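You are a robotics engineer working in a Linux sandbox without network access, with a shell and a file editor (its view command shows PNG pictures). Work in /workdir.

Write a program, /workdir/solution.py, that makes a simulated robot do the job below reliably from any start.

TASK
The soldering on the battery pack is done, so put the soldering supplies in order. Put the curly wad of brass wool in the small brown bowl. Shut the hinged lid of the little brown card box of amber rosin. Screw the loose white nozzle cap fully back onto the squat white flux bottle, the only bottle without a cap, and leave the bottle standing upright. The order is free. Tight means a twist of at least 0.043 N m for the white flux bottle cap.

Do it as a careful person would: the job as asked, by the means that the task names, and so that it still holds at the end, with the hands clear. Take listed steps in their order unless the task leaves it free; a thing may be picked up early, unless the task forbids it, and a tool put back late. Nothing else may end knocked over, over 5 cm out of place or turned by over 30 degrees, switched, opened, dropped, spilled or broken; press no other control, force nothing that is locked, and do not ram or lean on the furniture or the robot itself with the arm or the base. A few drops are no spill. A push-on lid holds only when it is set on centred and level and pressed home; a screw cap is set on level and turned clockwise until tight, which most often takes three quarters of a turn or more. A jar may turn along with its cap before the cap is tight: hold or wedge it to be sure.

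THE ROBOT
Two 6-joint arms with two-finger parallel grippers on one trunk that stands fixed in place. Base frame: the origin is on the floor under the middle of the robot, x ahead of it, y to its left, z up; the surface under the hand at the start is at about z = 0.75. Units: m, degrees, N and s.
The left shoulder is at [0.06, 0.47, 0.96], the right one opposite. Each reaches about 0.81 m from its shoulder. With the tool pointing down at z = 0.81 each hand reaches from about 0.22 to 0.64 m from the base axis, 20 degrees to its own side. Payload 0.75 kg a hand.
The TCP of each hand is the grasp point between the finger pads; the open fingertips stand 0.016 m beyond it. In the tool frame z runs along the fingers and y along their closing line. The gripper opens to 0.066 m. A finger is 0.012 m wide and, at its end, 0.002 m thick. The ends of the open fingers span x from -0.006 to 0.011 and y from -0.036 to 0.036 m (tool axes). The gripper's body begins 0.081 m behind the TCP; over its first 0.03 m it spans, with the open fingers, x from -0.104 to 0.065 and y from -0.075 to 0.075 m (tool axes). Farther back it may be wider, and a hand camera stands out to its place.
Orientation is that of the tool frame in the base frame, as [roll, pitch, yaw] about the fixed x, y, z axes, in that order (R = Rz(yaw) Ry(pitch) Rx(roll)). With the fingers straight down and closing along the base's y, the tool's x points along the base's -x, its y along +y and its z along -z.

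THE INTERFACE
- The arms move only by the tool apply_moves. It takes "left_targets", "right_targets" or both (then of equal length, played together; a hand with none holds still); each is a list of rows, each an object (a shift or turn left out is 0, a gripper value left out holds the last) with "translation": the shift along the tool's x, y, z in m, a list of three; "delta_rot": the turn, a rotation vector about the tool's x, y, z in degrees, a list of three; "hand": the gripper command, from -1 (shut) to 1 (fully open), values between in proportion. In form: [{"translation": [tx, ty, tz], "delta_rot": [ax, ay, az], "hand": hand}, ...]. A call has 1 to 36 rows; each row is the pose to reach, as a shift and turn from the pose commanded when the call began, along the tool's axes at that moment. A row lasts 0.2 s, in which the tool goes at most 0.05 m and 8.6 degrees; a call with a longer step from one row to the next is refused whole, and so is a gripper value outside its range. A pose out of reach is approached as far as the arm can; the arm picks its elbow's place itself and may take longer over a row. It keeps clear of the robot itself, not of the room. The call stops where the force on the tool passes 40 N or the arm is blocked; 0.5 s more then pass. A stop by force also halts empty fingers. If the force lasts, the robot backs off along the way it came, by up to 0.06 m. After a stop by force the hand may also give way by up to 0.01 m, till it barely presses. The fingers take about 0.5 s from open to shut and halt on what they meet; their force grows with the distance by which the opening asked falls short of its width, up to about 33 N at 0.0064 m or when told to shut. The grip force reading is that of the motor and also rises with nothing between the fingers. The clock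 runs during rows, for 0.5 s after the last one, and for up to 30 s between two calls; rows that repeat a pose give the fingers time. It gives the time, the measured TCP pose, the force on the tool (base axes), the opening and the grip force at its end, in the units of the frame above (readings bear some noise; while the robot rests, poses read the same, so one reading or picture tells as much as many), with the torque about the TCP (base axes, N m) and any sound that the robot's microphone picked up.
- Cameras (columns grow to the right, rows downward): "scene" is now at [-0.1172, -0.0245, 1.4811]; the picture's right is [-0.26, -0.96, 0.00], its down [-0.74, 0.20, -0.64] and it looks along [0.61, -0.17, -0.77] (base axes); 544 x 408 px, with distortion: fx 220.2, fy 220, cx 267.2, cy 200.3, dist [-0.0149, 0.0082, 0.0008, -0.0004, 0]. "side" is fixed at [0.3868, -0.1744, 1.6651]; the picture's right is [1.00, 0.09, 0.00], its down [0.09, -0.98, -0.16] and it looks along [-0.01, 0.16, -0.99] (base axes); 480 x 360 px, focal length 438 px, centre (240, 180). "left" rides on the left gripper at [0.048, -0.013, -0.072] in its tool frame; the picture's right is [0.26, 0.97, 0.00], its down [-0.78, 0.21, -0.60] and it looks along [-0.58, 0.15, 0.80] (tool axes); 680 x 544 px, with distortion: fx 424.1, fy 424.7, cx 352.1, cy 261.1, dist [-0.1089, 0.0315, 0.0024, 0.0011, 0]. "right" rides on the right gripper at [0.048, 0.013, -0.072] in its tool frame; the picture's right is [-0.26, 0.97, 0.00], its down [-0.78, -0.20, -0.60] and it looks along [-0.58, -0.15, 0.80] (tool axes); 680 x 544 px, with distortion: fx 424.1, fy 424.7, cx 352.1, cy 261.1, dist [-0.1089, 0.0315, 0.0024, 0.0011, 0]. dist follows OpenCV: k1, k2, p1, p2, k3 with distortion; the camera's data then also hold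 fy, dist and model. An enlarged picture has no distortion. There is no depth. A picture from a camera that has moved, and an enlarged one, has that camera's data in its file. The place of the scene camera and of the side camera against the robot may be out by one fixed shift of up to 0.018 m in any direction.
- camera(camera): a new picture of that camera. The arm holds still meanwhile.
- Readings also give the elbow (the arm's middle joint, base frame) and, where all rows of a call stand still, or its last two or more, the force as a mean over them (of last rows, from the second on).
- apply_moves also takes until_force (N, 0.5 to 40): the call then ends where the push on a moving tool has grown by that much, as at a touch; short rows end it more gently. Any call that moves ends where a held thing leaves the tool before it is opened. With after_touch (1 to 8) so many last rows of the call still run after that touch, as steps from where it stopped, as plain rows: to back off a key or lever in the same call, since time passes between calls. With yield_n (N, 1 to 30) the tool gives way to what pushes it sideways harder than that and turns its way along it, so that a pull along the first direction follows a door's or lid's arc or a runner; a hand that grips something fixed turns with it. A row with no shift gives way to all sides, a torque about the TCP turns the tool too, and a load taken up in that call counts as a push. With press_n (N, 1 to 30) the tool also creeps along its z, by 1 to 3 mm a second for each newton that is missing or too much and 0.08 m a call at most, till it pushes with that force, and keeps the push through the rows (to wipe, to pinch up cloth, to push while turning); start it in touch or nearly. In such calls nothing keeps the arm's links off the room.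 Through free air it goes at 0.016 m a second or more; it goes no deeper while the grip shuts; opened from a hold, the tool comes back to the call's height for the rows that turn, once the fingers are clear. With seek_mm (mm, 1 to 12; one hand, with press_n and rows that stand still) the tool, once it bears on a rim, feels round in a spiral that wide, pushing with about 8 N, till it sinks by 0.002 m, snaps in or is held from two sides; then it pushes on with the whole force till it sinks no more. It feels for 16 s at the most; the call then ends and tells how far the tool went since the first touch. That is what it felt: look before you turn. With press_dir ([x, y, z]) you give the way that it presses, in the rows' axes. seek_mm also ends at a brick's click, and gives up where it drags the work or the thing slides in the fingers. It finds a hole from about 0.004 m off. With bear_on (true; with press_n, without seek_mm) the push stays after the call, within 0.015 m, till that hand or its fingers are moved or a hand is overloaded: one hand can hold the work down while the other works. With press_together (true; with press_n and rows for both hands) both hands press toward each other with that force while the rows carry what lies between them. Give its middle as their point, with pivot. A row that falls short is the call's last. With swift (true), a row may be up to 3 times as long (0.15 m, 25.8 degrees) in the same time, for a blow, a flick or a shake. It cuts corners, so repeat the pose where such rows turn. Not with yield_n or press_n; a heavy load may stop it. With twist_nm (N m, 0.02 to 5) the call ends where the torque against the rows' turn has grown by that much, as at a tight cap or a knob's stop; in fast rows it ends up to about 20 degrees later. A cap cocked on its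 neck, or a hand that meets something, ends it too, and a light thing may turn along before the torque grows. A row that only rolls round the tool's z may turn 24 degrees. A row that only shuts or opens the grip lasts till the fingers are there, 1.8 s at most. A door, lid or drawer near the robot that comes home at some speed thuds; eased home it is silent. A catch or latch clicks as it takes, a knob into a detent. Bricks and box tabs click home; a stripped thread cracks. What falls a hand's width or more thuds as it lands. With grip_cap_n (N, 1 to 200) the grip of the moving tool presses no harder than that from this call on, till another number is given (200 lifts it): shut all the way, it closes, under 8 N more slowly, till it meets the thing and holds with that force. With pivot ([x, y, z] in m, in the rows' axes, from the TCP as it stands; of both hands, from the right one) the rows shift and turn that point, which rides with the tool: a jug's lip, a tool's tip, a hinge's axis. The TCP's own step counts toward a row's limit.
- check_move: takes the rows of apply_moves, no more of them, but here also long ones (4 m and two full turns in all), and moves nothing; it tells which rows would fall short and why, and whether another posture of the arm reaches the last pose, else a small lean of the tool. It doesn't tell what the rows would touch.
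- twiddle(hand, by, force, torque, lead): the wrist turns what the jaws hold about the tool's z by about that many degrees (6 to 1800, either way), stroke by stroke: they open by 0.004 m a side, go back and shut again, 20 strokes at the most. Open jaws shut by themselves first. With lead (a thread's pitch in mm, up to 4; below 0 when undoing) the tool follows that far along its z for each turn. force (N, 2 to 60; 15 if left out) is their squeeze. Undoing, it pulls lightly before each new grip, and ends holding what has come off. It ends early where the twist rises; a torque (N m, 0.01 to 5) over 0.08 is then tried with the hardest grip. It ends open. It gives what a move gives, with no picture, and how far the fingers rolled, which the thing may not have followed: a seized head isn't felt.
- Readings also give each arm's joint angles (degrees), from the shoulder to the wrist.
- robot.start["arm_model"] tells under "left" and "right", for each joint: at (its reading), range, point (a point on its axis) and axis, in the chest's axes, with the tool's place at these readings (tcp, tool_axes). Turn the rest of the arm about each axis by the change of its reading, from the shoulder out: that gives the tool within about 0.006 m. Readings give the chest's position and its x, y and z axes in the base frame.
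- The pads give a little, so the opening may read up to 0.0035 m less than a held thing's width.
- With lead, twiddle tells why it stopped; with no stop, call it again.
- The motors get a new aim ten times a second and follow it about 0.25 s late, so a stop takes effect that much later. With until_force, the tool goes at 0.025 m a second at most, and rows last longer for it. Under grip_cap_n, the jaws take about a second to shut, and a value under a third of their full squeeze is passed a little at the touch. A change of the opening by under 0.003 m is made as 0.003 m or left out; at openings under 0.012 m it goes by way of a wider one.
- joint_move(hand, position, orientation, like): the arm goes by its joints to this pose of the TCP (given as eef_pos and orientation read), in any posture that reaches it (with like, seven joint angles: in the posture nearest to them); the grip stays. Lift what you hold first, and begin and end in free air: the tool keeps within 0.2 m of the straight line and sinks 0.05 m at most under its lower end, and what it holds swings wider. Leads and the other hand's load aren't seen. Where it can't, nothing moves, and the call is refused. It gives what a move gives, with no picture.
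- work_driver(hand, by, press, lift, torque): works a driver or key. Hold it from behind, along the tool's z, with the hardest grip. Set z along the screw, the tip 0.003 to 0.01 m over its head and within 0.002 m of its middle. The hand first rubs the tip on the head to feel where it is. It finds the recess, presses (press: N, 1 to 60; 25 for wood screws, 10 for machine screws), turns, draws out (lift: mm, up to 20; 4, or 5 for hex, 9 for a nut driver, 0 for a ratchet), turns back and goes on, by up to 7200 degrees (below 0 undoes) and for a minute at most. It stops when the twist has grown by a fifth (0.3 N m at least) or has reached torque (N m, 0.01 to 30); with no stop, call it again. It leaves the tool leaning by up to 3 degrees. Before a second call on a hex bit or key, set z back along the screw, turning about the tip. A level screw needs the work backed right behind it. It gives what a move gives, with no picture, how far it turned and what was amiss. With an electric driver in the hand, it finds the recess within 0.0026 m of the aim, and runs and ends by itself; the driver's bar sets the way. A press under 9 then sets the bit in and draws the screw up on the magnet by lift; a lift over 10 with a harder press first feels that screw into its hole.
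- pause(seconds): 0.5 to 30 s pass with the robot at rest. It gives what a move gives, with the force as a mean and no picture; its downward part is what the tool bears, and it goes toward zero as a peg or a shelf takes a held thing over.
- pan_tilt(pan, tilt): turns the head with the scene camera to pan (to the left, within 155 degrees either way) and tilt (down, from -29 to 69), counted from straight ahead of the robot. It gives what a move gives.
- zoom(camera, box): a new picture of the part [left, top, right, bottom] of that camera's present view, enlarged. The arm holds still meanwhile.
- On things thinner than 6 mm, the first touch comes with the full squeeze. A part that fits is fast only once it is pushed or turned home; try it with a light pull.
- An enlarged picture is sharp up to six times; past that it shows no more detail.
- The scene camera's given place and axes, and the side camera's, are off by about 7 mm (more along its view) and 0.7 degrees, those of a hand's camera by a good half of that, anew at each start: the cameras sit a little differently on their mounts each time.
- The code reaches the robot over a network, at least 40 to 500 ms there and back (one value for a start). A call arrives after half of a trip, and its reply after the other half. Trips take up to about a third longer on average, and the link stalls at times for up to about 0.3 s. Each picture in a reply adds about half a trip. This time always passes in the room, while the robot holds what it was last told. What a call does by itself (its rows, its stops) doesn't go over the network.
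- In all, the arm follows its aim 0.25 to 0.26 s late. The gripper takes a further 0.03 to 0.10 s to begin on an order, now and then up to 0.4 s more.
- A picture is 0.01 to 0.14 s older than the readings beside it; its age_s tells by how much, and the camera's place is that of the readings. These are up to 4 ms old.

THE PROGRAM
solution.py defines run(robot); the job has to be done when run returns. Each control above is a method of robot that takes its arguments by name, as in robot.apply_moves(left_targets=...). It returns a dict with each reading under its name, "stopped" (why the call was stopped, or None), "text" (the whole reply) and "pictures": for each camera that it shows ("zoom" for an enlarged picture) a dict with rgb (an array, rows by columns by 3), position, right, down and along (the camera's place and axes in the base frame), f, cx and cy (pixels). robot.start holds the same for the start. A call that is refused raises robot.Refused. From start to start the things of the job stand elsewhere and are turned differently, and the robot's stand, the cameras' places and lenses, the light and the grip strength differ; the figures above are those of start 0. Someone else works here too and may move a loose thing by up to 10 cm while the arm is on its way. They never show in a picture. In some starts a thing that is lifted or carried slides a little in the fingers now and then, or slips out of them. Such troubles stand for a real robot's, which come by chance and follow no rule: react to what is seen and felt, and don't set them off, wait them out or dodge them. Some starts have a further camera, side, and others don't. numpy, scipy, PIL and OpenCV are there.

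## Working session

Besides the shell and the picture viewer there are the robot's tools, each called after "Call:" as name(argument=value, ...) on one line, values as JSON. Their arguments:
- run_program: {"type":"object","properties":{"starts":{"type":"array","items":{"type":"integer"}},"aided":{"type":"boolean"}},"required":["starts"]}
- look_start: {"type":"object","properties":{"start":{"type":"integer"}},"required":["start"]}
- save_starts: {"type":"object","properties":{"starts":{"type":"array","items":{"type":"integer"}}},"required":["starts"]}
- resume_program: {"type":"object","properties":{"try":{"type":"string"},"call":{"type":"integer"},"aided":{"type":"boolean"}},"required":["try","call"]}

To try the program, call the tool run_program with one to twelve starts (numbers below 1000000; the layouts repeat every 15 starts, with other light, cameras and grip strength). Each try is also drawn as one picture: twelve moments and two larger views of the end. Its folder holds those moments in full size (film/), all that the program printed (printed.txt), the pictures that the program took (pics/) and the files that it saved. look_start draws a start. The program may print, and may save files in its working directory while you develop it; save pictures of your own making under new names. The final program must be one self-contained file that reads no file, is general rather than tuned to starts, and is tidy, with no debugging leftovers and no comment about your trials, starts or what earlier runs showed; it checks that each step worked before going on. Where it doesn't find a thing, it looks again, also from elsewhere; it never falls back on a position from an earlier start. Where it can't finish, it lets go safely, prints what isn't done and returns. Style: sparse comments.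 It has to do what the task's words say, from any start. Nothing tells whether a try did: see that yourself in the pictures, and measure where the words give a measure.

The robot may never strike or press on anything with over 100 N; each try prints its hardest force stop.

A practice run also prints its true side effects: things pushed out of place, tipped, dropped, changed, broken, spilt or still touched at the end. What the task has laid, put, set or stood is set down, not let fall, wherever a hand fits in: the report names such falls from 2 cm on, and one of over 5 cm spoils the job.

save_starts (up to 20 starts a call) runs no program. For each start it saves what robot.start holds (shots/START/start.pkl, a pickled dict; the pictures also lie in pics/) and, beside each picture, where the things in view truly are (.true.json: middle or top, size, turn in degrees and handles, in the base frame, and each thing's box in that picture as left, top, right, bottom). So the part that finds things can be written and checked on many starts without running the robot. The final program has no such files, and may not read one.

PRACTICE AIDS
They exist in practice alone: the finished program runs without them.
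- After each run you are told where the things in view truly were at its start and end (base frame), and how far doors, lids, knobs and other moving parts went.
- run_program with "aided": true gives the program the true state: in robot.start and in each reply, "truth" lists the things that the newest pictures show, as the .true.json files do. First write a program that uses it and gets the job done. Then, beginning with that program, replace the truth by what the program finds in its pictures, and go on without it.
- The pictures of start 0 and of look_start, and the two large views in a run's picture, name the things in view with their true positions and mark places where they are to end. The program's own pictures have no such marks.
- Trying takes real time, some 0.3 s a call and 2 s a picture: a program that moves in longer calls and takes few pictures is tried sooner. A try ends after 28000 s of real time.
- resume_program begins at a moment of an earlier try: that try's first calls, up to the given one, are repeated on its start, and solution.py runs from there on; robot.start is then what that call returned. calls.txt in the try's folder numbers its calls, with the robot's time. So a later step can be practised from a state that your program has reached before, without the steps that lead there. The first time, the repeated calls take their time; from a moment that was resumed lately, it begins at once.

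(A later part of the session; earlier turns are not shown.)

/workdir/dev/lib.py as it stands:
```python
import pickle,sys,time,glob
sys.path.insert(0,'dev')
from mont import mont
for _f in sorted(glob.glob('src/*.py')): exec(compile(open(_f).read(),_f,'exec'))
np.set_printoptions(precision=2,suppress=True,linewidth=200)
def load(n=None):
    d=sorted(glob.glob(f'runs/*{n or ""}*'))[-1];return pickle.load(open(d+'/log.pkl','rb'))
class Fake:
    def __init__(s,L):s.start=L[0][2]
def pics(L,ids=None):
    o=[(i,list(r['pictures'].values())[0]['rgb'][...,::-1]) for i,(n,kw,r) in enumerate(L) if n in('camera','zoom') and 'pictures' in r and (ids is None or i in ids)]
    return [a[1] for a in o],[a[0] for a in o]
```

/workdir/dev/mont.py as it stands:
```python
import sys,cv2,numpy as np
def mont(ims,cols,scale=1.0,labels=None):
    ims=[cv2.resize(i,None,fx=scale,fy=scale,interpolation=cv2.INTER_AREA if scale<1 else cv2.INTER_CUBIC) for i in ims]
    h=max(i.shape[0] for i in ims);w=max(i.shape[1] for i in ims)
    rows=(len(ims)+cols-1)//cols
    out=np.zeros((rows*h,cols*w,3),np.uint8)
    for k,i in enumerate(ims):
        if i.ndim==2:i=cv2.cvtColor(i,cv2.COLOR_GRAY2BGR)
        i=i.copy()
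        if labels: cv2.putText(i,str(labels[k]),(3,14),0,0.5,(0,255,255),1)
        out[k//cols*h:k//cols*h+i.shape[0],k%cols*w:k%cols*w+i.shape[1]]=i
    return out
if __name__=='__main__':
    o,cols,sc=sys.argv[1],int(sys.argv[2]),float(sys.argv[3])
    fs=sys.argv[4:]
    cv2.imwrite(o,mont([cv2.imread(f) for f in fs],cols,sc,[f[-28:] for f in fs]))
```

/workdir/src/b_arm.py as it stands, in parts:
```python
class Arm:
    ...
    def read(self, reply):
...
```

Call:
run_program(starts=[0], aided=true)

```text
start 0: the program ran to its end; ended at 67 s after 64 calls; force stops 0; side effects: none; picture: runs/006_start0/film.png
truly, at the start (base frame, m): brass wool wad middle [0.479, -0.039, 0.758], turned 97.0 degrees; brown scrap bowl middle [0.516, -0.245, 0.764], turned -114.0 degrees; rosin box lid middle [0.469, 0.07, 0.779], turned to 110.0 degrees (shut 0.0, open 140.0); white flux bottle middle [0.567, -0.031, 0.785], turned 132.0 degrees; red balance wire middle [0.281, 0.131, 0.798]; white balance wire middle [0.272, 0.115, 0.797]; yellow balance wire middle [0.278, 0.14, 0.795]; red power lead middle [0.225, 0.112, 0.79]; bare battery pack middle [0.297, 0.124, 0.773], turned -106.0 degrees; work lamp head middle [0.512, 0.243, 0.919], turned to -0.0 degrees (shut -35.0, open 35.0); grey power lead middle [0.359, 0.191, 0.779]; iron switch middle [0.304, -0.115, 0.773], turned to -12.0 degrees (shut -12.0, open 12.0); solder wire middle [0.413, 0.192, 0.78]; combination pliers middle [0.352, -0.251, 0.758], turned -90.0 degrees; soldering iron middle [0.328, -0.067, 0.76], turned -118.0 degrees; pliers handle middle [0.324, -0.273, 0.758], turned to 0.0 degrees (shut 0.0, open 32.0)
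truly, at the end (base frame, m): brass wool wad middle [0.479, -0.039, 0.758], turned 97.0 degrees; brown scrap bowl middle [0.516, -0.245, 0.764], turned -114.0 degrees; rosin box lid middle [0.469, 0.07, 0.779], turned to 110.0 degrees (shut 0.0, open 140.0); white flux bottle middle [0.471, -0.141, 0.785], turned 136.0 degrees; white flux bottle cap middle [0.578, -0.079, 0.768], turned 12.0 degrees; iron switch middle [0.304, -0.115, 0.773], turned to -12.0 degrees (shut -12.0, open 12.0); soldering iron middle [0.328, -0.067, 0.76], turned -118.0 degrees; combination pliers middle [0.352, -0.251, 0.758], turned -90.0 degrees; pliers handle middle [0.324, -0.273, 0.758], turned to 0.0 degrees (shut 0.0, open 32.0); rosin box middle [0.45, 0.07, 0.757], turned -90.0 degrees; glue gun trigger middle [0.694, -0.038, 0.763], turned to -0.0 degrees (shut 0.0, open 20.0); plywood slat middle [0.559, 0.094, 0.752], turned -90.0 degrees; red test probe middle [0.564, 0.093, 0.759], turned -94.0 degrees; glue gun middle [0.693, -0.033, 0.763], turned -98.0 degrees; mint pen cup middle [0.755, -0.195, 0.796], turned -90.0 degrees; work lamp head middle [0.512, 0.243, 0.919], turned to -0.0 degrees (shut -35.0, open 35.0)
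truly, parts that move: rosin box lid turns from 0 (shut) to 140 (open) degrees: 110 at the start, 110 to 110 on the way, 110 at the end; work lamp head turns from -35 (shut) to 35 (open) degrees: -0 at the start, -0 to -0 on the way, -0 at the end; iron switch turns from -12 (shut) to 12 (open) degrees: -12 at the start, -12 to -12 on the way, -12 at the end; pliers handle turns from 0 (shut) to 32 (open) degrees: 0 at the start, 0 to 0 on the way, 0 at the end; tweezers leg turns from 0 (shut) to 5 (open) degrees: -0 at the start, -0 to -0 on the way, -0 at the end; glue gun trigger turns from 0 (shut) to 20 (open) degrees: -0 at the start, -0 to -0 on the way, -0 at the end
```

```bash
cd /workdir; cat $(ls -d runs/* | tail -1)/dbg.txt; python3 - <<'E'
exec(open('dev/lib.py').read())
ims,l=pics(load());cv2.imwrite('view/a.png',mont(ims[5:],4,.6,l[5:]))
E
```

```text
[6] mount 1. [-1.04 -3.46 -0.01]
[8] sight [566.42 -29.58 750.03] 1. 1. free 751.94 [-0.42 -0.71] off [ 0.1   0.27 -0.34 -0.21  0.81 -0.13  0.02]
[9] sight [ 540.27 -113.46  749.99] 1. 1. free 749.93 [-0.11 -0.15] off [ 0.11  0.29 -0.38 -0.23  0.92 -0.1   0.03]
[11] sight [565.5  -32.03 749.96] 1. 1. free 750.16 [-0.39 -0.11] off [ 0.12  0.32 -0.42 -0.25  1.05  0.29  0.04]
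[12] pre t 14.4 p [547.55 -49.38 835.68] lead [-0.09 -0.23 -1.16  0.22 -0.15 -0.43] F [-15.4, -11.3, 3.5] M [-0.36, 0.27, 0.02] w 0.07 0.1 None []
[13] sight [565.74 -31.98 750.04] 0.99 0.92 free 750.19 [-0.07 -0.14] off [ 0.1   0.34 -0.44 -0.21  1.12  0.12  0.05]
[14] at t 16.7 p [557.77 -38.76 785.83] lead [ 0.07 -0.19 -1.25  0.15  0.04 -0.29] F [-13.8, -12.4, 5.5] M [-0.3, 0.27, 0.03] w 0.07 0. None []
[14] err [ -3.57  -2.97 -11.93]
[19] err [-0.26 -0.12  0.64]
[20] grip t 23. p [562.42 -35.52 801.19] lead [ 0.06 -2.92 -0.49  0.04 -0.06 -0.04] F [12.7, 10.4, 0.4] M [-0.2, 0.4, -0.03] w 0.05 9.6 None []
[21] {'centre': [0.567, -0.031, 0.785], 'yaw': 132.0, 'tilt': 0}
[22] carried t 26.4 p [ 462.26 -147.41  835.12] lead [-0.14 -2.46  0.09  0.48 -0.65 -0.46] F [12.0, 10.3, -6.9] M [-0.2, 0.29, -0.03] w 0.05 10.1 None []
[23] {'centre': [0.467, -0.144, 0.817], 'yaw': 134.0, 'tilt': 1}
[24] down t 28.6 p [ 465.71 -145.36  799.47] lead [ 0.08  0.98 -0.39  1.12  0.14 -1.31] F [-8.2, -8.1, 14.8] M [-0.19, 0.32, -0.09] w 0.05 10.2 None []
[24] {'centre': [0.47, -0.141, 0.785], 'yaw': 136.0, 'tilt': 0}
[27] sight [ 468.62 -142.3   750.18] 0.88 0.57 free 750.64 [ 0.03 -0.05] off [ 0.09  0.19 -0.25 -0.2   1.1   0.05  0.01]
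[27] {'centre': [0.47, -0.141, 0.785], 'yaw': 136.0, 'tilt': 0}
[28] pre cap t 35.3 p [ 534.65 -117.83  797.43] lead [-0.15 -0.41 -0.07 -0.04 -0.24 -0.18] F [3.3, 2.8, 4.8] M [-0.14, 0.34, -0.02] w 0.07 0. None []
[29] sight [ 539.05 -115.32  749.76] 0.99 1. free 749.27 [0.64 0.19] off [ 0.13  0.04 -0.11 -0.34  0.92  0.23 -0.02]
[30] err [-4.82 -4.12 -2.65]
[31] sight [ 539.67 -115.43  749.86] 0.99 1. free 749.58 [0.18 0.11] off [ 0.14 -0.02 -0.05 -0.34  0.84  0.22 -0.02]
[32] err [-2.95 -2.02 -2.13] [-0.16  0.45 -0.81  0.09 -1.02  0.79]
[33] err [-0.05 -0.01 -2.15] [-0.19  0.18 -0.65  0.17 -0.91  0.78]
[34] err [ 0.44 -0.   -1.86] [-0.12 -1.57 -0.18  0.01 -0.5   0.34]
[35] err [ 0.55 -0.4  -1.96] [ 0.02 -2.07  0.14 -0.19 -0.05 -0.21]
[36] err [ 0.36 -0.41 -1.85] [ 0.03 -2.23  0.18  0.06  0.24 -0.59]
[37] grip t 45.7 p [ 535.09 -117.32  767.88] lead [-0.14 -2.07 -0.06  0.05 -0.27  0.04] F [-8.7, -4.9, 1.0] M [0.1, -0.35, 0.01] w 0.02 9.6 None []
[37] {'centre': [0.539, -0.115, 0.768], 'yaw': -90.0, 'tilt': 0}
[38] lift t 47.8 p [ 535.09 -119.46  856.36] lead [-0.14 -2.93 -1.03  0.13  0.3  -0.27] F [0.4, 0.5, -8.8] M [0.15, -0.31, 0.0] w 0.02 9.9 None []
[39] held [-0.66 -0.21 17.84] [ -9.94  -0.15 -56.43] 0.95 0.63 world [ 537.79 -117.81  838.78] [ 1.49  1.3  57.26] {'centre': [0.539, -0.118, 0.857], 'yaw': -90.0, 'tilt': 2}
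[40] over t 50. p [ 462.62 -146.81  843.37] lead [ 0.19 -0.26  0.03  0.01 -0.21  0.1 ] F [2.1, 1.2, 5.5] M [-0.31, 0.27, 0.05] w 0.02 10. None []
[41] sight [ 468.04 -142.02  750.12] 0.83 0.84 free 750.42 [-0.31 -0.12] off [ 0.13 -0.06  0.06 -0.29  0.9   0.19 -0.02]
[42] held [-1.18 -0.37 18.44] [-10.18  -0.2  -56.38] 0.72 0.64 world [ 465.38 -145.05  825.05] [ 1.15  0.71 57.28] {'centre': [0.467, -0.144, 0.843], 'yaw': -89.0, 'tilt': 1}
[44] err [-0.45 -0.69 -2.93] [ 0.19 -1.63 -0.08  0.02  0.01 -0.07]
[45] err [-1.76 -0.19 -2.72] [ 0.09 -2.17 -0.06 -0.06 -0.32 -0.11]
[46] err [-0.35  0.22 -2.95] [ 0.01 -2.44 -0.03 -0.15 -0.17 -0.08]
[47] err [-0.56 -0.18 -2.75] [-0.02 -2.67 -0.19 -0.17  0.15 -0.1 ]
[48] err [-0.85 -0.88 -1.34] [-0.01 -2.66 -0.45 -0.19  0.18 -0.14]
[49] sight [ 468.41 -141.99  749.93] 0.85 0.84 free 749.86 [-0.1   0.03] off [ 0.12 -0.05  0.04 -0.26  0.92  0.18 -0.02]
[49] {'centre': [0.471, -0.141, 0.785], 'yaw': 136.0, 'tilt': 0} {'centre': [0.469, -0.142, 0.84], 'yaw': -88.0, 'tilt': 0}
[51] press t 56.8 p [ 464.27 -144.99  839.81] lead [ 0.01 -2.37 -0.23 -0.19 -0.33 -0.13] F [11.8, 9.9, -3.1] M [-0.21, 0.35, -0.04] w 0.02 9.8 None []
[51] {'centre': [0.471, -0.141, 0.785], 'yaw': 136.0, 'tilt': 0} {'centre': [0.469, -0.142, 0.841], 'yaw': -88.0, 'tilt': 0}
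[52] press t 57.6 p [ 464.87 -144.18  840.29] lead [-0.02 -2.06 -0.08 -0.18 -0.48 -0.16] F [5.7, 5.1, -2.2] M [-0.19, 0.35, -0.03] w 0.02 10.3 None []
[52] {'centre': [0.471, -0.141, 0.785], 'yaw': 136.0, 'tilt': 0} {'centre': [0.469, -0.141, 0.841], 'yaw': -88.0, 'tilt': 0}
[53] press t 58.4 p [ 465.87 -143.57  840.57] lead [-0.01 -1.75  0.   -0.19 -0.48 -0.14] F [6.8, 6.9, -0.7] M [-0.22, 0.35, -0.03] w 0.02 9.3 None []
[53] {'centre': [0.471, -0.141, 0.785], 'yaw': 136.0, 'tilt': 0} {'centre': [0.47, -0.141, 0.841], 'yaw': -88.0, 'tilt': 1}
[54] press t 59.2 p [ 467.16 -142.76  840.65] lead [ 0.02 -1.52  0.19 -0.19 -0.5  -0.12] F [9.4, 8.4, 1.5] M [-0.24, 0.35, -0.04] w 0.02 9.9 None []
[54] {'centre': [0.471, -0.141, 0.785], 'yaw': 136.0, 'tilt': 0} {'centre': [0.472, -0.14, 0.842], 'yaw': -88.0, 'tilt': 1}
[55] press t 60. p [ 467.56 -142.56  840.14] lead [ 0.03 -1.21  0.12 -0.19 -0.44 -0.1 ] F [7.0, 6.3, 2.2] M [-0.22, 0.34, -0.05] w 0.02 9.5 None []
[55] {'centre': [0.471, -0.141, 0.785], 'yaw': 136.0, 'tilt': 0} {'centre': [0.472, -0.139, 0.841], 'yaw': -88.0, 'tilt': 2}
[56] press t 60.8 p [ 468.36 -142.05  840.12] lead [ 0.04 -1.    0.34 -0.19 -0.67 -0.09] F [5.5, 4.2, 3.7] M [-0.25, 0.35, -0.05] w 0.02 9.8 None []
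[56] {'centre': [0.471, -0.141, 0.785], 'yaw': 136.0, 'tilt': 0} {'centre': [0.473, -0.139, 0.841], 'yaw': -88.0, 'tilt': 2}
[57] press t 61.6 p [ 467.86 -142.15  838.11] lead [ 0.01 -0.72  0.03 -0.19 -0.43 -0.12] F [4.4, 3.9, 3.9] M [-0.24, 0.36, -0.02] w 0.02 9.8 None []
[57] {'centre': [0.471, -0.141, 0.785], 'yaw': 136.0, 'tilt': 0} {'centre': [0.472, -0.139, 0.839], 'yaw': -88.0, 'tilt': 2}
[58] press t 62.4 p [ 468.56 -141.64  837.79] lead [ 0.02 -0.47  0.1  -0.19 -0.45 -0.12] F [3.6, 2.5, 4.6] M [-0.26, 0.35, -0.04] w 0.02 9.4 None []
[58] {'centre': [0.471, -0.141, 0.785], 'yaw': 136.0, 'tilt': 0} {'centre': [0.473, -0.139, 0.839], 'yaw': -88.0, 'tilt': 2}
[59] held [-0.88 -0.25 18.07] [ -9.91  -0.16 -56.43] 0.9 0.63 world [ 472.31 -138.99  820.29] [-1.46 -1.26 57.26] {'centre': [0.473, -0.139, 0.839], 'yaw': -88.0, 'tilt': 2}
[60] open t 64.3 p [ 468.66 -141.84  837.29] lead [ 0.03 -0.46 -0.05 -0.16 -0.22 -0.21] F [-4.2, -2.9, -1.8] M [0.2, -0.36, 0.0] w 0.03 0. None []
[61] {'centre': [0.471, -0.141, 0.785], 'yaw': 136.0, 'tilt': 0} {'centre': [0.578, -0.079, 0.768], 'yaw': 12.0, 'tilt': 0}
[64] {'centre': [0.471, -0.141, 0.785], 'yaw': 136.0, 'tilt': 0} {'centre': [0.578, -0.079, 0.768], 'yaw': 12.0, 'tilt': 0}
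```

```bash
cd /workdir; ls; ls src dev runs; cat src/a_core.py
```

```text
__pycache__
dev
pics
runs
shots
solution.py
src
start0
view
dev:
ba0.py
base0.py
build.sh
e1.py
e2.py
e3.py
err1.pkl
err1.py
err2.py
fing.pkl
fing0.py
fr0.py
fr1.py
kin0.py
lib.py
logger.py
mont.py
t1.py
v0.py
vis0.py
x_common.py

runs:
002_start0
003_start1
003_start2
003_start3
003_start7
004_start0
005_start0
006_start0

src:
a_core.py
b_arm.py
c_find.py
"""Tidy the soldering supplies: wool into the bowl, rosin box shut, flux bottle capped."""
from dataclasses import dataclass

import cv2
import numpy as np
from scipy.ndimage import map_coordinates
from scipy.spatial.transform import Rotation

MM = 1e-3
DEG = np.pi / 180
TABLE = 0.75
X, Y, Z = np.eye(3)
JAW = 0.066
TIP = 0.016

# Turned bodies as (radius, height) profiles.
BOTTLE = np.array([(21, 0), (24.6, 3.5), (24.6, 46), (19.7, 53.8), (8.1, 57.3), (8.1, 70)]) * MM
CAP = np.array([(10.7, 0), (10.7, 13.1), (4.8, 13.1), (1.6, 36)]) * MM


class Trouble(Exception):
    """A step did not work out."""


def unit(v):
    v = np.asarray(v, float)
    return v / np.maximum(np.linalg.norm(v, axis=-1, keepdims=True), 1e-12)


def norm(v):
    return np.linalg.norm(v, axis=-1)


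def turn(v):
    return cv2.Rodrigues(np.asarray(v, float))[0]


def turn_of(R):
    return Rotation.from_matrix(R).as_rotvec()


def angle(a, b):
    return np.arccos(np.clip(unit(a) @ unit(b), -1, 1))


def align(a, b):
    """The least rotation that takes direction a to b."""
    return turn(unit(np.cross(a, b) + 1e-9 * Y) * angle(a, b))


def heading(a):
    return np.array([np.cos(a), np.sin(a), 0.0])


def level(p, z=0.0):
    return np.array([p[0], p[1], z])


class View:
    """A picture with its camera; R holds the camera's right, down and along as columns."""

    def __init__(self, pic):
        self.rgb = cv2.GaussianBlur(pic["rgb"].astype(np.float32), (0, 0), 0.7)
        self.white = self.rgb.min(2)
        self.clear = np.ones(self.white.shape, np.uint8)
        self.p = np.array(pic["position"], float)
        self.R = Rotation.from_matrix(np.array([pic["right"], pic["down"], pic["along"]]).T).as_matrix()
        self.K = np.array([[pic["f"], 0, pic["cx"]], [0, pic.get("fy", pic["f"]), pic["cy"]], [0, 0, 1.0]])
        self.dist = np.array(pic.get("dist", np.zeros(5)), float)

    def project(self, P):
        q = (np.asarray(P) - self.p) @ self.R
        z = np.maximum(q[..., 2], 1e-4)
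        x, y = q[..., 0] / z, q[..., 1] / z
        k1, k2, p1, p2 = self.dist[:4]
        r2 = np.minimum(x * x + y * y, 2)
        g = 1 + k1 * r2 + k2 * r2 * r2 + np.clip(2 * p1 * y + 2 * p2 * x, -0.02, 0.02)
        return np.stack([(x * g + p2 * r2) * self.K[0, 0] + self.K[0, 2],
                         (y * g + p1 * r2) * self.K[1, 1] + self.K[1, 2]], -1)

    def rays(self, uv):
        uv = np.asarray(uv, float).reshape(-1, 1, 2)
        n = cv2.undistortPointsIter(uv, self.K, self.dist, None, None, (3, 20, 1e-8))[:, 0]
        return unit(np.c_[n, np.ones(len(n))]) @ self.R.T

    def on_plane(self, uv, z):
        d = self.rays(uv)
        return self.p + d * ((z - self.p[2]) / np.minimum(d[:, 2:], -1e-3))

    def pixel(self, P):
        """The size of one pixel at P."""
        return norm(P - self.p) / self.K[0, 0]

    def pick(self, img, uv):
        h, w = self.white.shape
        return img[np.clip(uv[..., 1] + 0.5, 0, h - 1).astype(int), np.clip(uv[..., 0] + 0.5, 0, w - 1).astype(int)]

    def sees(self, uv):
        h, w = self.white.shape
        return (uv > 2).all(-1) & (uv < (w - 3, h - 3)).all(-1) & (self.pick(self.clear, uv) > 0)


def misses(profile, eye, rays):
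    """Which rays from the eye pass a turned body by, in the body's frame."""
    slope = rays[:, :2] / np.where(abs(rays[:, 2:]) < 1e-6, 1e-6, rays[:, 2:])
    free = np.ones(len(rays), bool)
    for (r0, z0), (r1, z1) in zip(profile, profile[1:]):
        if z1 > z0:
            a, b, dr = eye[:2] + slope * (z0 - eye[2]), slope * (z1 - z0), r1 - r0
            nearest = np.clip((r0 * dr - (a * b).sum(1)) / np.maximum((b * b).sum(1) - dr * dr, 1e-14), 0, 1)
            free &= (norm(a) > r0) & (norm(a + b) > r1) & (norm(a + b * nearest[:, None]) > r0 + dr * nearest)
    return free


def outline(profile, p, R, eye, step):
    """Points and outward normals of a turned body's silhouette."""
    e = (eye - p) @ R
    facing = np.arctan2(e[1], e[0])
    P, T = [], []
    for r, z in profile:
        a = facing + np.linspace(0, 2 * np.pi, max(8, int(2 * np.pi * r / step)), endpoint=False)
        P.append(np.c_[r * np.cos(a), r * np.sin(a), z + 0 * a])
        T.append(np.c_[-np.sin(a), np.cos(a), 0 * a])
    for (r0, z0), (r1, z1) in zip(profile, profile[1:]):
        k = (r0 + (r1 - r0) * (e[2] - z0) / max(z1 - z0, 1e-9)) / max(norm(e[:2]), 1e-9)
        if abs(k) < 1:
            for a in (facing + np.arccos(k), facing - np.arccos(k)):
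                A, B = r0 * heading(a) + z0 * Z, r1 * heading(a) + z1 * Z
                n = max(1, int(norm(np.cross(B - A, unit(A - e))) / step))
                P.append(A + (np.arange(n)[:, None] + 0.5) / n * (B - A))
                T.append(np.tile(B - A, (n, 1)))
    P = np.vstack(P)
    N = unit(np.cross(np.vstack(T), P - e))
    ahead, behind = misses(profile, e, P + 5e-5 * N - e), misses(profile, e, P - 5e-5 * N - e)
    N[behind] *= -1
    return P[ahead ^ behind] @ R.T + p, N[ahead ^ behind] @ R.T


def find_edges(view, img, P, N, reach, contrast):
    """How many pixels out along N the image steps down, and where it does so clearly."""
    uv = view.project(P)
    n = unit(view.project(P + 1e-4 * N) - uv)
    s = np.arange(-reach - 3, reach + 3.01, 0.5)
    line = uv[:, None] + s[:, None] * n[:, None]
    val = map_coordinates(img, [line[..., 1], line[..., 0]], order=1, mode="nearest")
    seen = view.sees(line)
    drop = (val[:, :-4] - val[:, 4:]) * seen[:, :-4] * seen[:, 4:]
    s, i, near = s[2:-2], np.arange(len(P)), np.arange(-3, 4)
    k = np.argmax((drop * np.exp(-0.5 * (s / reach) ** 2))[:, 3:-3], 1) + 3
    peak = drop[i, k]
    w = np.maximum(drop[i[:, None], k[:, None] + near] - 0.4 * peak[:, None], 0) + 1e-9
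    return s[k] + 0.5 * (w @ near) / w.sum(1), peak > contrast


@dataclass
class Fit:
    p: np.ndarray
    R: np.ndarray
    support: float = 0.0
    shown: float = 0.0
    cov: np.ndarray = None

    @property
    def axis(self):
        return self.R[:, 2]

    @property
    def score(self):
        return self.support * min(1, self.shown / 0.5)


def fit_edges(model, p0, R0, sigma, reach, axes=np.eye(3), contrast=12):
    """Fit a pose so that the edges which model(p, R) lists lie on those of the pictures.

    sigma is the expected error of the first guess: shifts along, then turns about, the given axes.
    """
    S = np.kron(np.eye(2), axes) / np.asarray(sigma)
    prior = S @ S.T
    p, R = np.array(p0, float), R0
    for r in np.round(np.r_[np.geomspace(reach, 2.5, 6), 2.5]):
        J, off, found, seen = [], [], [], []
        for view, img, P, N in model(p, R):
            o, ok = find_edges(view, img, P, N, r, contrast)
            uv = view.project(P)
            gain = norm(view.project(P + 1e-4 * N) - uv) / 1e-4
            J.append(np.c_[N, np.cross(P - p, N)] * gain[:, None])
            off.append(o)
            found.append(ok)
            seen.append(view.sees(uv))
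        J, off, found, seen = map(np.concatenate, (J, off, found, seen))
        x, d = np.r_[p - p0, turn_of(R @ R0.T)], np.zeros(6)
        for spread in (r / 2, r / 3, r / 4, r / 5):
            w = found / (1 + ((off - J @ d) / spread) ** 2) / (r / 3) ** 2
            info = J.T @ (J * w[:, None]) + prior
            d = np.linalg.solve(info, J.T @ (w * off) - prior @ x)
        p, R = p + d[:3], turn(d[3:]) @ R
    good = found & seen & (abs(off - J @ d) < 0.8)
    return Fit(p, R, good.sum() / max(seen.sum(), 1), seen.mean(), np.linalg.inv(info))


def fit_body(view, profile, p, R, sigma, reach=8, axes=np.eye(3)):
    step = max(0.5 * MM, 2 * view.pixel(p))
    return fit_edges(lambda a, B: [(view, view.white, *outline(profile, a, B, view.p, step))],
                     p, R, sigma, reach, axes)
```

```bash
cd /workdir; cat src/b_arm.py; cat src/c_find.py
```

```text
class Arm:
    """One arm, steered in joint space to make up for its friction and its joints' offsets."""

    # How far a joint's aim has to lead the joint for it to move down or up.
    LEAD_DOWN = np.array([-0.2, -2.0, -0.35, -0.25, -0.55, -0.3]) * DEG
    LEAD_UP = np.array([0.17, 0.42, 0.65, 0.15, 0.1, 0.3]) * DEG

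    def __init__(self, robot, side):
        self.robot, self.side = robot, side
        start = robot.start
        model = start["arm_model"][side]
        self.used = [i for i, a in enumerate(model["axis"]) if any(a)]
        self.zero = np.radians(model["at"])[self.used]
        self.limits = np.radians(model["range"])[self.used]
        self.points = np.array(model["point"])[self.used] + start["chest position"]
        self.axes = unit(np.array(model["axis"])[self.used])
        self.shoulder = self.points[1]
        self.home = self.read_pose(start)
        self.offset = np.zeros(7)  # six joints, then the height of the stand
        self.mount = None
        self.read(start)
        shift = np.c_[self.forward(self.q)[2][:3], np.zeros(3)] / (4 * MM)
        self.doubt = np.linalg.inv(np.diag(np.r_[np.r_[2, 1.5, 2, 4, 3, 4] * DEG, 3 * MM] ** -2) + shift.T @ shift)
        self.aim = self.q.copy()
        self.adrift = True

    def read_pose(self, reply):
        return (np.array(reply[self.side + "_eef_pos"]),
                Rotation.from_euler("xyz", reply[self.side + "_orientation"], degrees=True).as_matrix())

    def read(self, reply):
        self.reply = reply
        self.width = reply[self.side + "_grip_width"]
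        q = np.radians(reply[self.side + "_joint angles"])[self.used]
        p, R = self.read_pose(reply)
        a, B, J = self.forward(q)
        w = np.r_[[5.0] * 3, [1.0] * 3]
        J, e = J * w[:, None], np.r_[p - a, turn_of(R @ B.T)] * w
        self.q = q + np.linalg.solve(J.T @ J + 0.01 * np.eye(6), J.T @ e)

    def forward(self, q):
        R, t, axes, points = np.eye(3), np.zeros(3), [], []
        for a, c, d in zip(self.axes, self.points, q - self.zero):
            axes.append(R @ a)
            points.append(R @ c + t)
            R = R @ turn(a * d)
            t = points[-1] - R @ c
        p = R @ self.home[0] + t
        return p, R @ self.home[1], np.vstack([np.cross(axes, p - np.array(points)).T, np.array(axes).T])

    def pose(self, q=None):
        p, R, _ = self.forward((self.q if q is None else q) + self.offset[:6])
        return p + self.offset[6] * Z, R

    def solve(self, p, R, q=None):
        """The joint readings at which the tool truly has this pose, or None."""
        q = (self.q if q is None else q) + self.offset[:6]
        for _ in range(25):
            a, B, J = self.forward(q)
            e = np.r_[p - self.offset[6] * Z - a, turn_of(R @ B.T)]
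            if abs(e).max() < 2e-5:
                return q - self.offset[:6]
            d = np.linalg.solve(J.T @ J + 1e-5 * np.eye(6), J.T @ e)
            q = q + d / max(1, abs(d).max() / 0.4)
        return None

    def outward(self, p):
        return unit(level(p - self.shoulder))

    def facing(self, p, tilt=0.0, roll=0.0):
        """Fingers down over p, leaning away from the shoulder by tilt, the camera on the near side."""
        u = self.outward(p)
        side = np.cross(Z, u)
        return turn(-tilt * side) @ np.column_stack([-u, side, -Z]) @ turn(roll * Z)

    def play(self, aims, width=None, **options):
        """Send joint aims as rows of tool poses."""
        steps, last = [], self.aim
        for q in aims:
            (a, A), (b, B) = self.forward(last)[:2], self.forward(q)[:2]
            n = int(max(norm(b - a) / 0.045, norm(turn_of(B @ A.T)) / (8.2 * DEG))) + 1
            steps += [last + (q - last) * k / n for k in range(1, n + 1)]
            last = q
        for i in range(0, len(steps), 36):
            a, A, _ = self.forward(self.aim)
            rows = []
            for q in steps[i:i + 36]:
                b, B, _ = self.forward(q)
                rows.append({"translation": ((b - a) @ A).tolist(), "delta_rot": (turn_of(A.T @ B) / DEG).tolist()})
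                if width is not None:
                    rows[-1]["hand"] = float(np.clip(2 * width / JAW - 1, -1, 1))
            reply = self.robot.apply_moves(**{self.side + "_targets": rows}, **options)
            self.read(reply)
            self.aim = q
            if reply["stopped"] or "out of reach" in reply["text"]:
                self.aim, self.adrift = self.q.copy(), True
                return reply["stopped"] or "out of reach"
        return None

    def track(self, path, **options):
        """Follow a joint path, each aim leading its joint by what friction asks."""
        lead, last, aims = self.aim - self.q, self.q, []
        for q in path:
            wanted = np.where(q > last, self.LEAD_UP, self.LEAD_DOWN)
            lead = wanted + (lead - wanted) * np.exp(-abs(q - last) / (0.12 * DEG))
            aims.append(q + lead)
            last = q
        return self.play(aims, **options)

    def line(self, poses, step, q=None):
        q = self.q if q is None else q
        (a, A), path = self.pose(q), []
        for b, B in poses:
            spin = turn_of(B @ A.T)
            n = int(max(norm(b - a), norm(spin) * 0.15) / step) + 1
            for k in range(1, n + 1):
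                q = self.solve(a + (b - a) * k / n, turn(spin * k / n) @ A, q)
                if q is None:
                    raise Trouble("the way is out of reach")
                path.append(q)
            a, A = b, B
        return path

    def move(self, *poses, step=0.015, **options):
        return self.track(self.line(poses, step), **options)

    def settle(self, p, R, tolerance=0.7 * MM, tries=6):
        """Nudge the joints until the tool is at p."""
        goal = self.solve(p, R)
        for _ in range(tries):
            a, A = self.pose()
            if norm((a + TIP * A[:, 2] - p - TIP * R[:, 2]) * (1, 1, 0.6)) < tolerance:
                break
            miss, lead = goal - self.q, self.aim - self.q
            slack = np.where(miss > 0, np.maximum(self.LEAD_UP - lead, 0), np.minimum(self.LEAD_DOWN - lead, 0))
            self.play([self.aim + 0.9 * miss + 0.7 * slack * np.minimum(abs(miss) / (0.25 * DEG), 1)])
        return norm(self.pose()[0] - p)

    def jump(self, q):
        """Go to a posture through free air; this also pins down the aim that rows count from."""
        p, R, _ = self.forward(q)
        like = np.zeros(7)
        like[self.used] = q / DEG
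        reply = self.robot.joint_move(hand=self.side, position=p.tolist(), like=like.tolist(),
                                      orientation=Rotation.from_matrix(R).as_euler("xyz", degrees=True).tolist())
        self.read(reply)
        self.adrift = bool(reply["stopped"])
        self.aim = self.q.copy() if self.adrift else q

    def grip(self, width, force=200):
        return self.play([self.aim] * 2, width=width, grip_cap_n=force)

    def look(self):
        view = View(self.robot.camera(camera=self.side)["pictures"][self.side])
        if self.mount:
            view.p, view.R = self.mount
            for hull in finger_hulls(self.width):
                cv2.fillConvexPoly(view.clear, cv2.convexHull(view.project(hull).astype(np.int32)), 0)
            view.clear = cv2.erode(view.clear, np.ones((7, 7), np.uint8))
            self.place(view)
        return view

    def place(self, view):
        p, R = self.pose()
        view.p, view.R = p + R @ self.mount[0], R @ self.mount[1]

    def find_mount(self):
        """Find where the camera sits on the hand from the fingers' outline at two openings."""
        shots = []
        for width in (0.036, JAW):
            self.grip(width)
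            view = self.look()
            shots.append((view, self.width))
        p, R = self.read_pose(self.reply)
        eye, axes = (view.p - p) @ R, R.T @ view.R
        for view, _ in shots:
            view.p, view.R = eye, axes

        def model(a, B):
            return [(v, -v.white, *finger_edges(w, a, B, eye)) for v, w in shots]

        fit = fit_edges(model, np.zeros(3), np.eye(3), [5 * MM] * 3 + [0.1 * DEG] * 3, 60)
        fit = fit_edges(model, fit.p, fit.R, [5 * MM] * 3 + [0.5 * DEG] * 3, 12)
        if fit.score > 0.7:
            self.mount = ((eye - fit.p) @ fit.R, fit.R.T @ axes)
        return fit

    def learn(self, fit):
        """Correct the joint offsets so that a thing standing on the table comes out upright on it."""
        p, _, J = self.forward(self.q + self.offset[:6])
        H = np.c_[np.vstack([J[2] + np.cross(J[3:].T, fit.p - p)[:, 2], J[3], J[4]]), X]
        miss = np.r_[TABLE - fit.p[2], np.cross(fit.axis, Z)[:2]]
        noise = fit.cov[2:5, 2:5] + np.diag([0.6 * MM, 0.2 * DEG, 0.2 * DEG]) ** 2
        self.doubt += np.diag(np.r_[0, 0.03, 0.05, 0.1, 0.1, 0.1, 0.02] * DEG) ** 2
        gain = self.doubt @ H.T @ np.linalg.inv(H @ self.doubt @ H.T + noise)
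        self.offset += gain @ miss
        self.doubt -= gain @ H @ self.doubt


def finger_edges(width, p, R, eye):
    """Points and outward normals on the straight edges that outline both fingers."""
    edges = [((-3.8, 0.2, 14.2), (-20.3, 4.8, -30.8), -X, 30),
             ((-1.5, 0, 16), (5, 0, 16), -Y, 8),
             ((6.9, 2.6, 14.7), (11.3, 12.3, -7.4), X + Z, 30)]
    P, N = [], []
    for flip in ((1, 1, 1), (1, -1, 1)):
        for a, b, out, count in edges:
            a, b = (R @ ((np.array(c) * MM + width / 2 * Y) * flip) + p for c in (a, b))
            n = unit(np.cross(b - a, a - eye))
            P.append(np.linspace(a, b, count))
            N.append(np.tile(n * np.sign(n @ R @ (out * flip)), (count, 1)))
    return np.vstack(P), np.vstack(N)


def finger_hulls(width):
    blade = [(-3.3, 0, 16), (6.8, 0, 16), (6.8, 2.2, 16), (-26, 6.2, -46), (17, 24, -34), (-20, 24, -34),
             (-34, 8.5, -68), (22, 8, -50), (0, 24, -60)]
    root = [(x, y, z) for x in (-20, 18.5) for y, z in ((20, -30), (32, -31), (39, -37), (40, -50), (20, -55))]
    return [(np.array(part) * MM + width / 2 * Y) * flip for part in (blade, root)
            for flip in ((1, 1, 1), (1, -1, 1))]


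def spot_body(view, profile, centre, radius, R=np.eye(3), count=4):
    """The likeliest places near centre for a white turned body, with their contrast."""
    size = profile[:, 0].max()
    step, cell = size / 4, 0.04
    k = np.arange(-cell / 2, cell / 2, step) + step / 2
    fine = np.stack(np.meshgrid(k, k, [0]), -1).reshape(-1, 3)
    k = np.arange(-round(radius / cell), round(radius / cell) + 1) * cell
    found = []
    for c in centre + np.stack(np.meshgrid(k, k, [0]), -1).reshape(-1, 3):
        if norm(c - centre) > radius + cell / 2 or not view.sees(view.project(c + fine + size * Z)).any():
            continue
        P, N = outline(profile, c, R, view.p, size / 3.5)
        inner, outer = (view.project(P + side * 0.7 * step * N + fine[:, None]) for side in (-1, 1))
        a, b = view.pick(view.white, inner), view.pick(view.white, outer)
        seen = view.sees(inner) & view.sees(outer)
        step_down = np.clip((a - b) / (0.4 * a + 15), -0.5, 1) * np.clip((a - 50) / 50, 0, 1)
        score = (step_down * seen).sum(1) / np.maximum(seen.sum(1), 0.6 * len(P) + 1)
        found.append((score.max(), c + fine[score.argmax()]))
    return [f for f in sorted(found, key=lambda f: -f[0])[:count] if f[0] > 0.25]


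def find_standing(view, profile, centre, radius, loose=1.0):
    sigma = np.r_[0.02, 0.02, loose * MM, loose * 0.6 * DEG, loose * 0.6 * DEG, 0.01]
    fits = [fit_body(view, profile, p, np.eye(3), sigma, np.clip(profile[1, 0] / 3 / view.pixel(p), 4, 25))
            for _, p in spot_body(view, profile, level(centre, TABLE), radius)]
    best = max(fits, key=lambda f: f.score, default=None)
    return best if best and best.score > 0.7 else None
```

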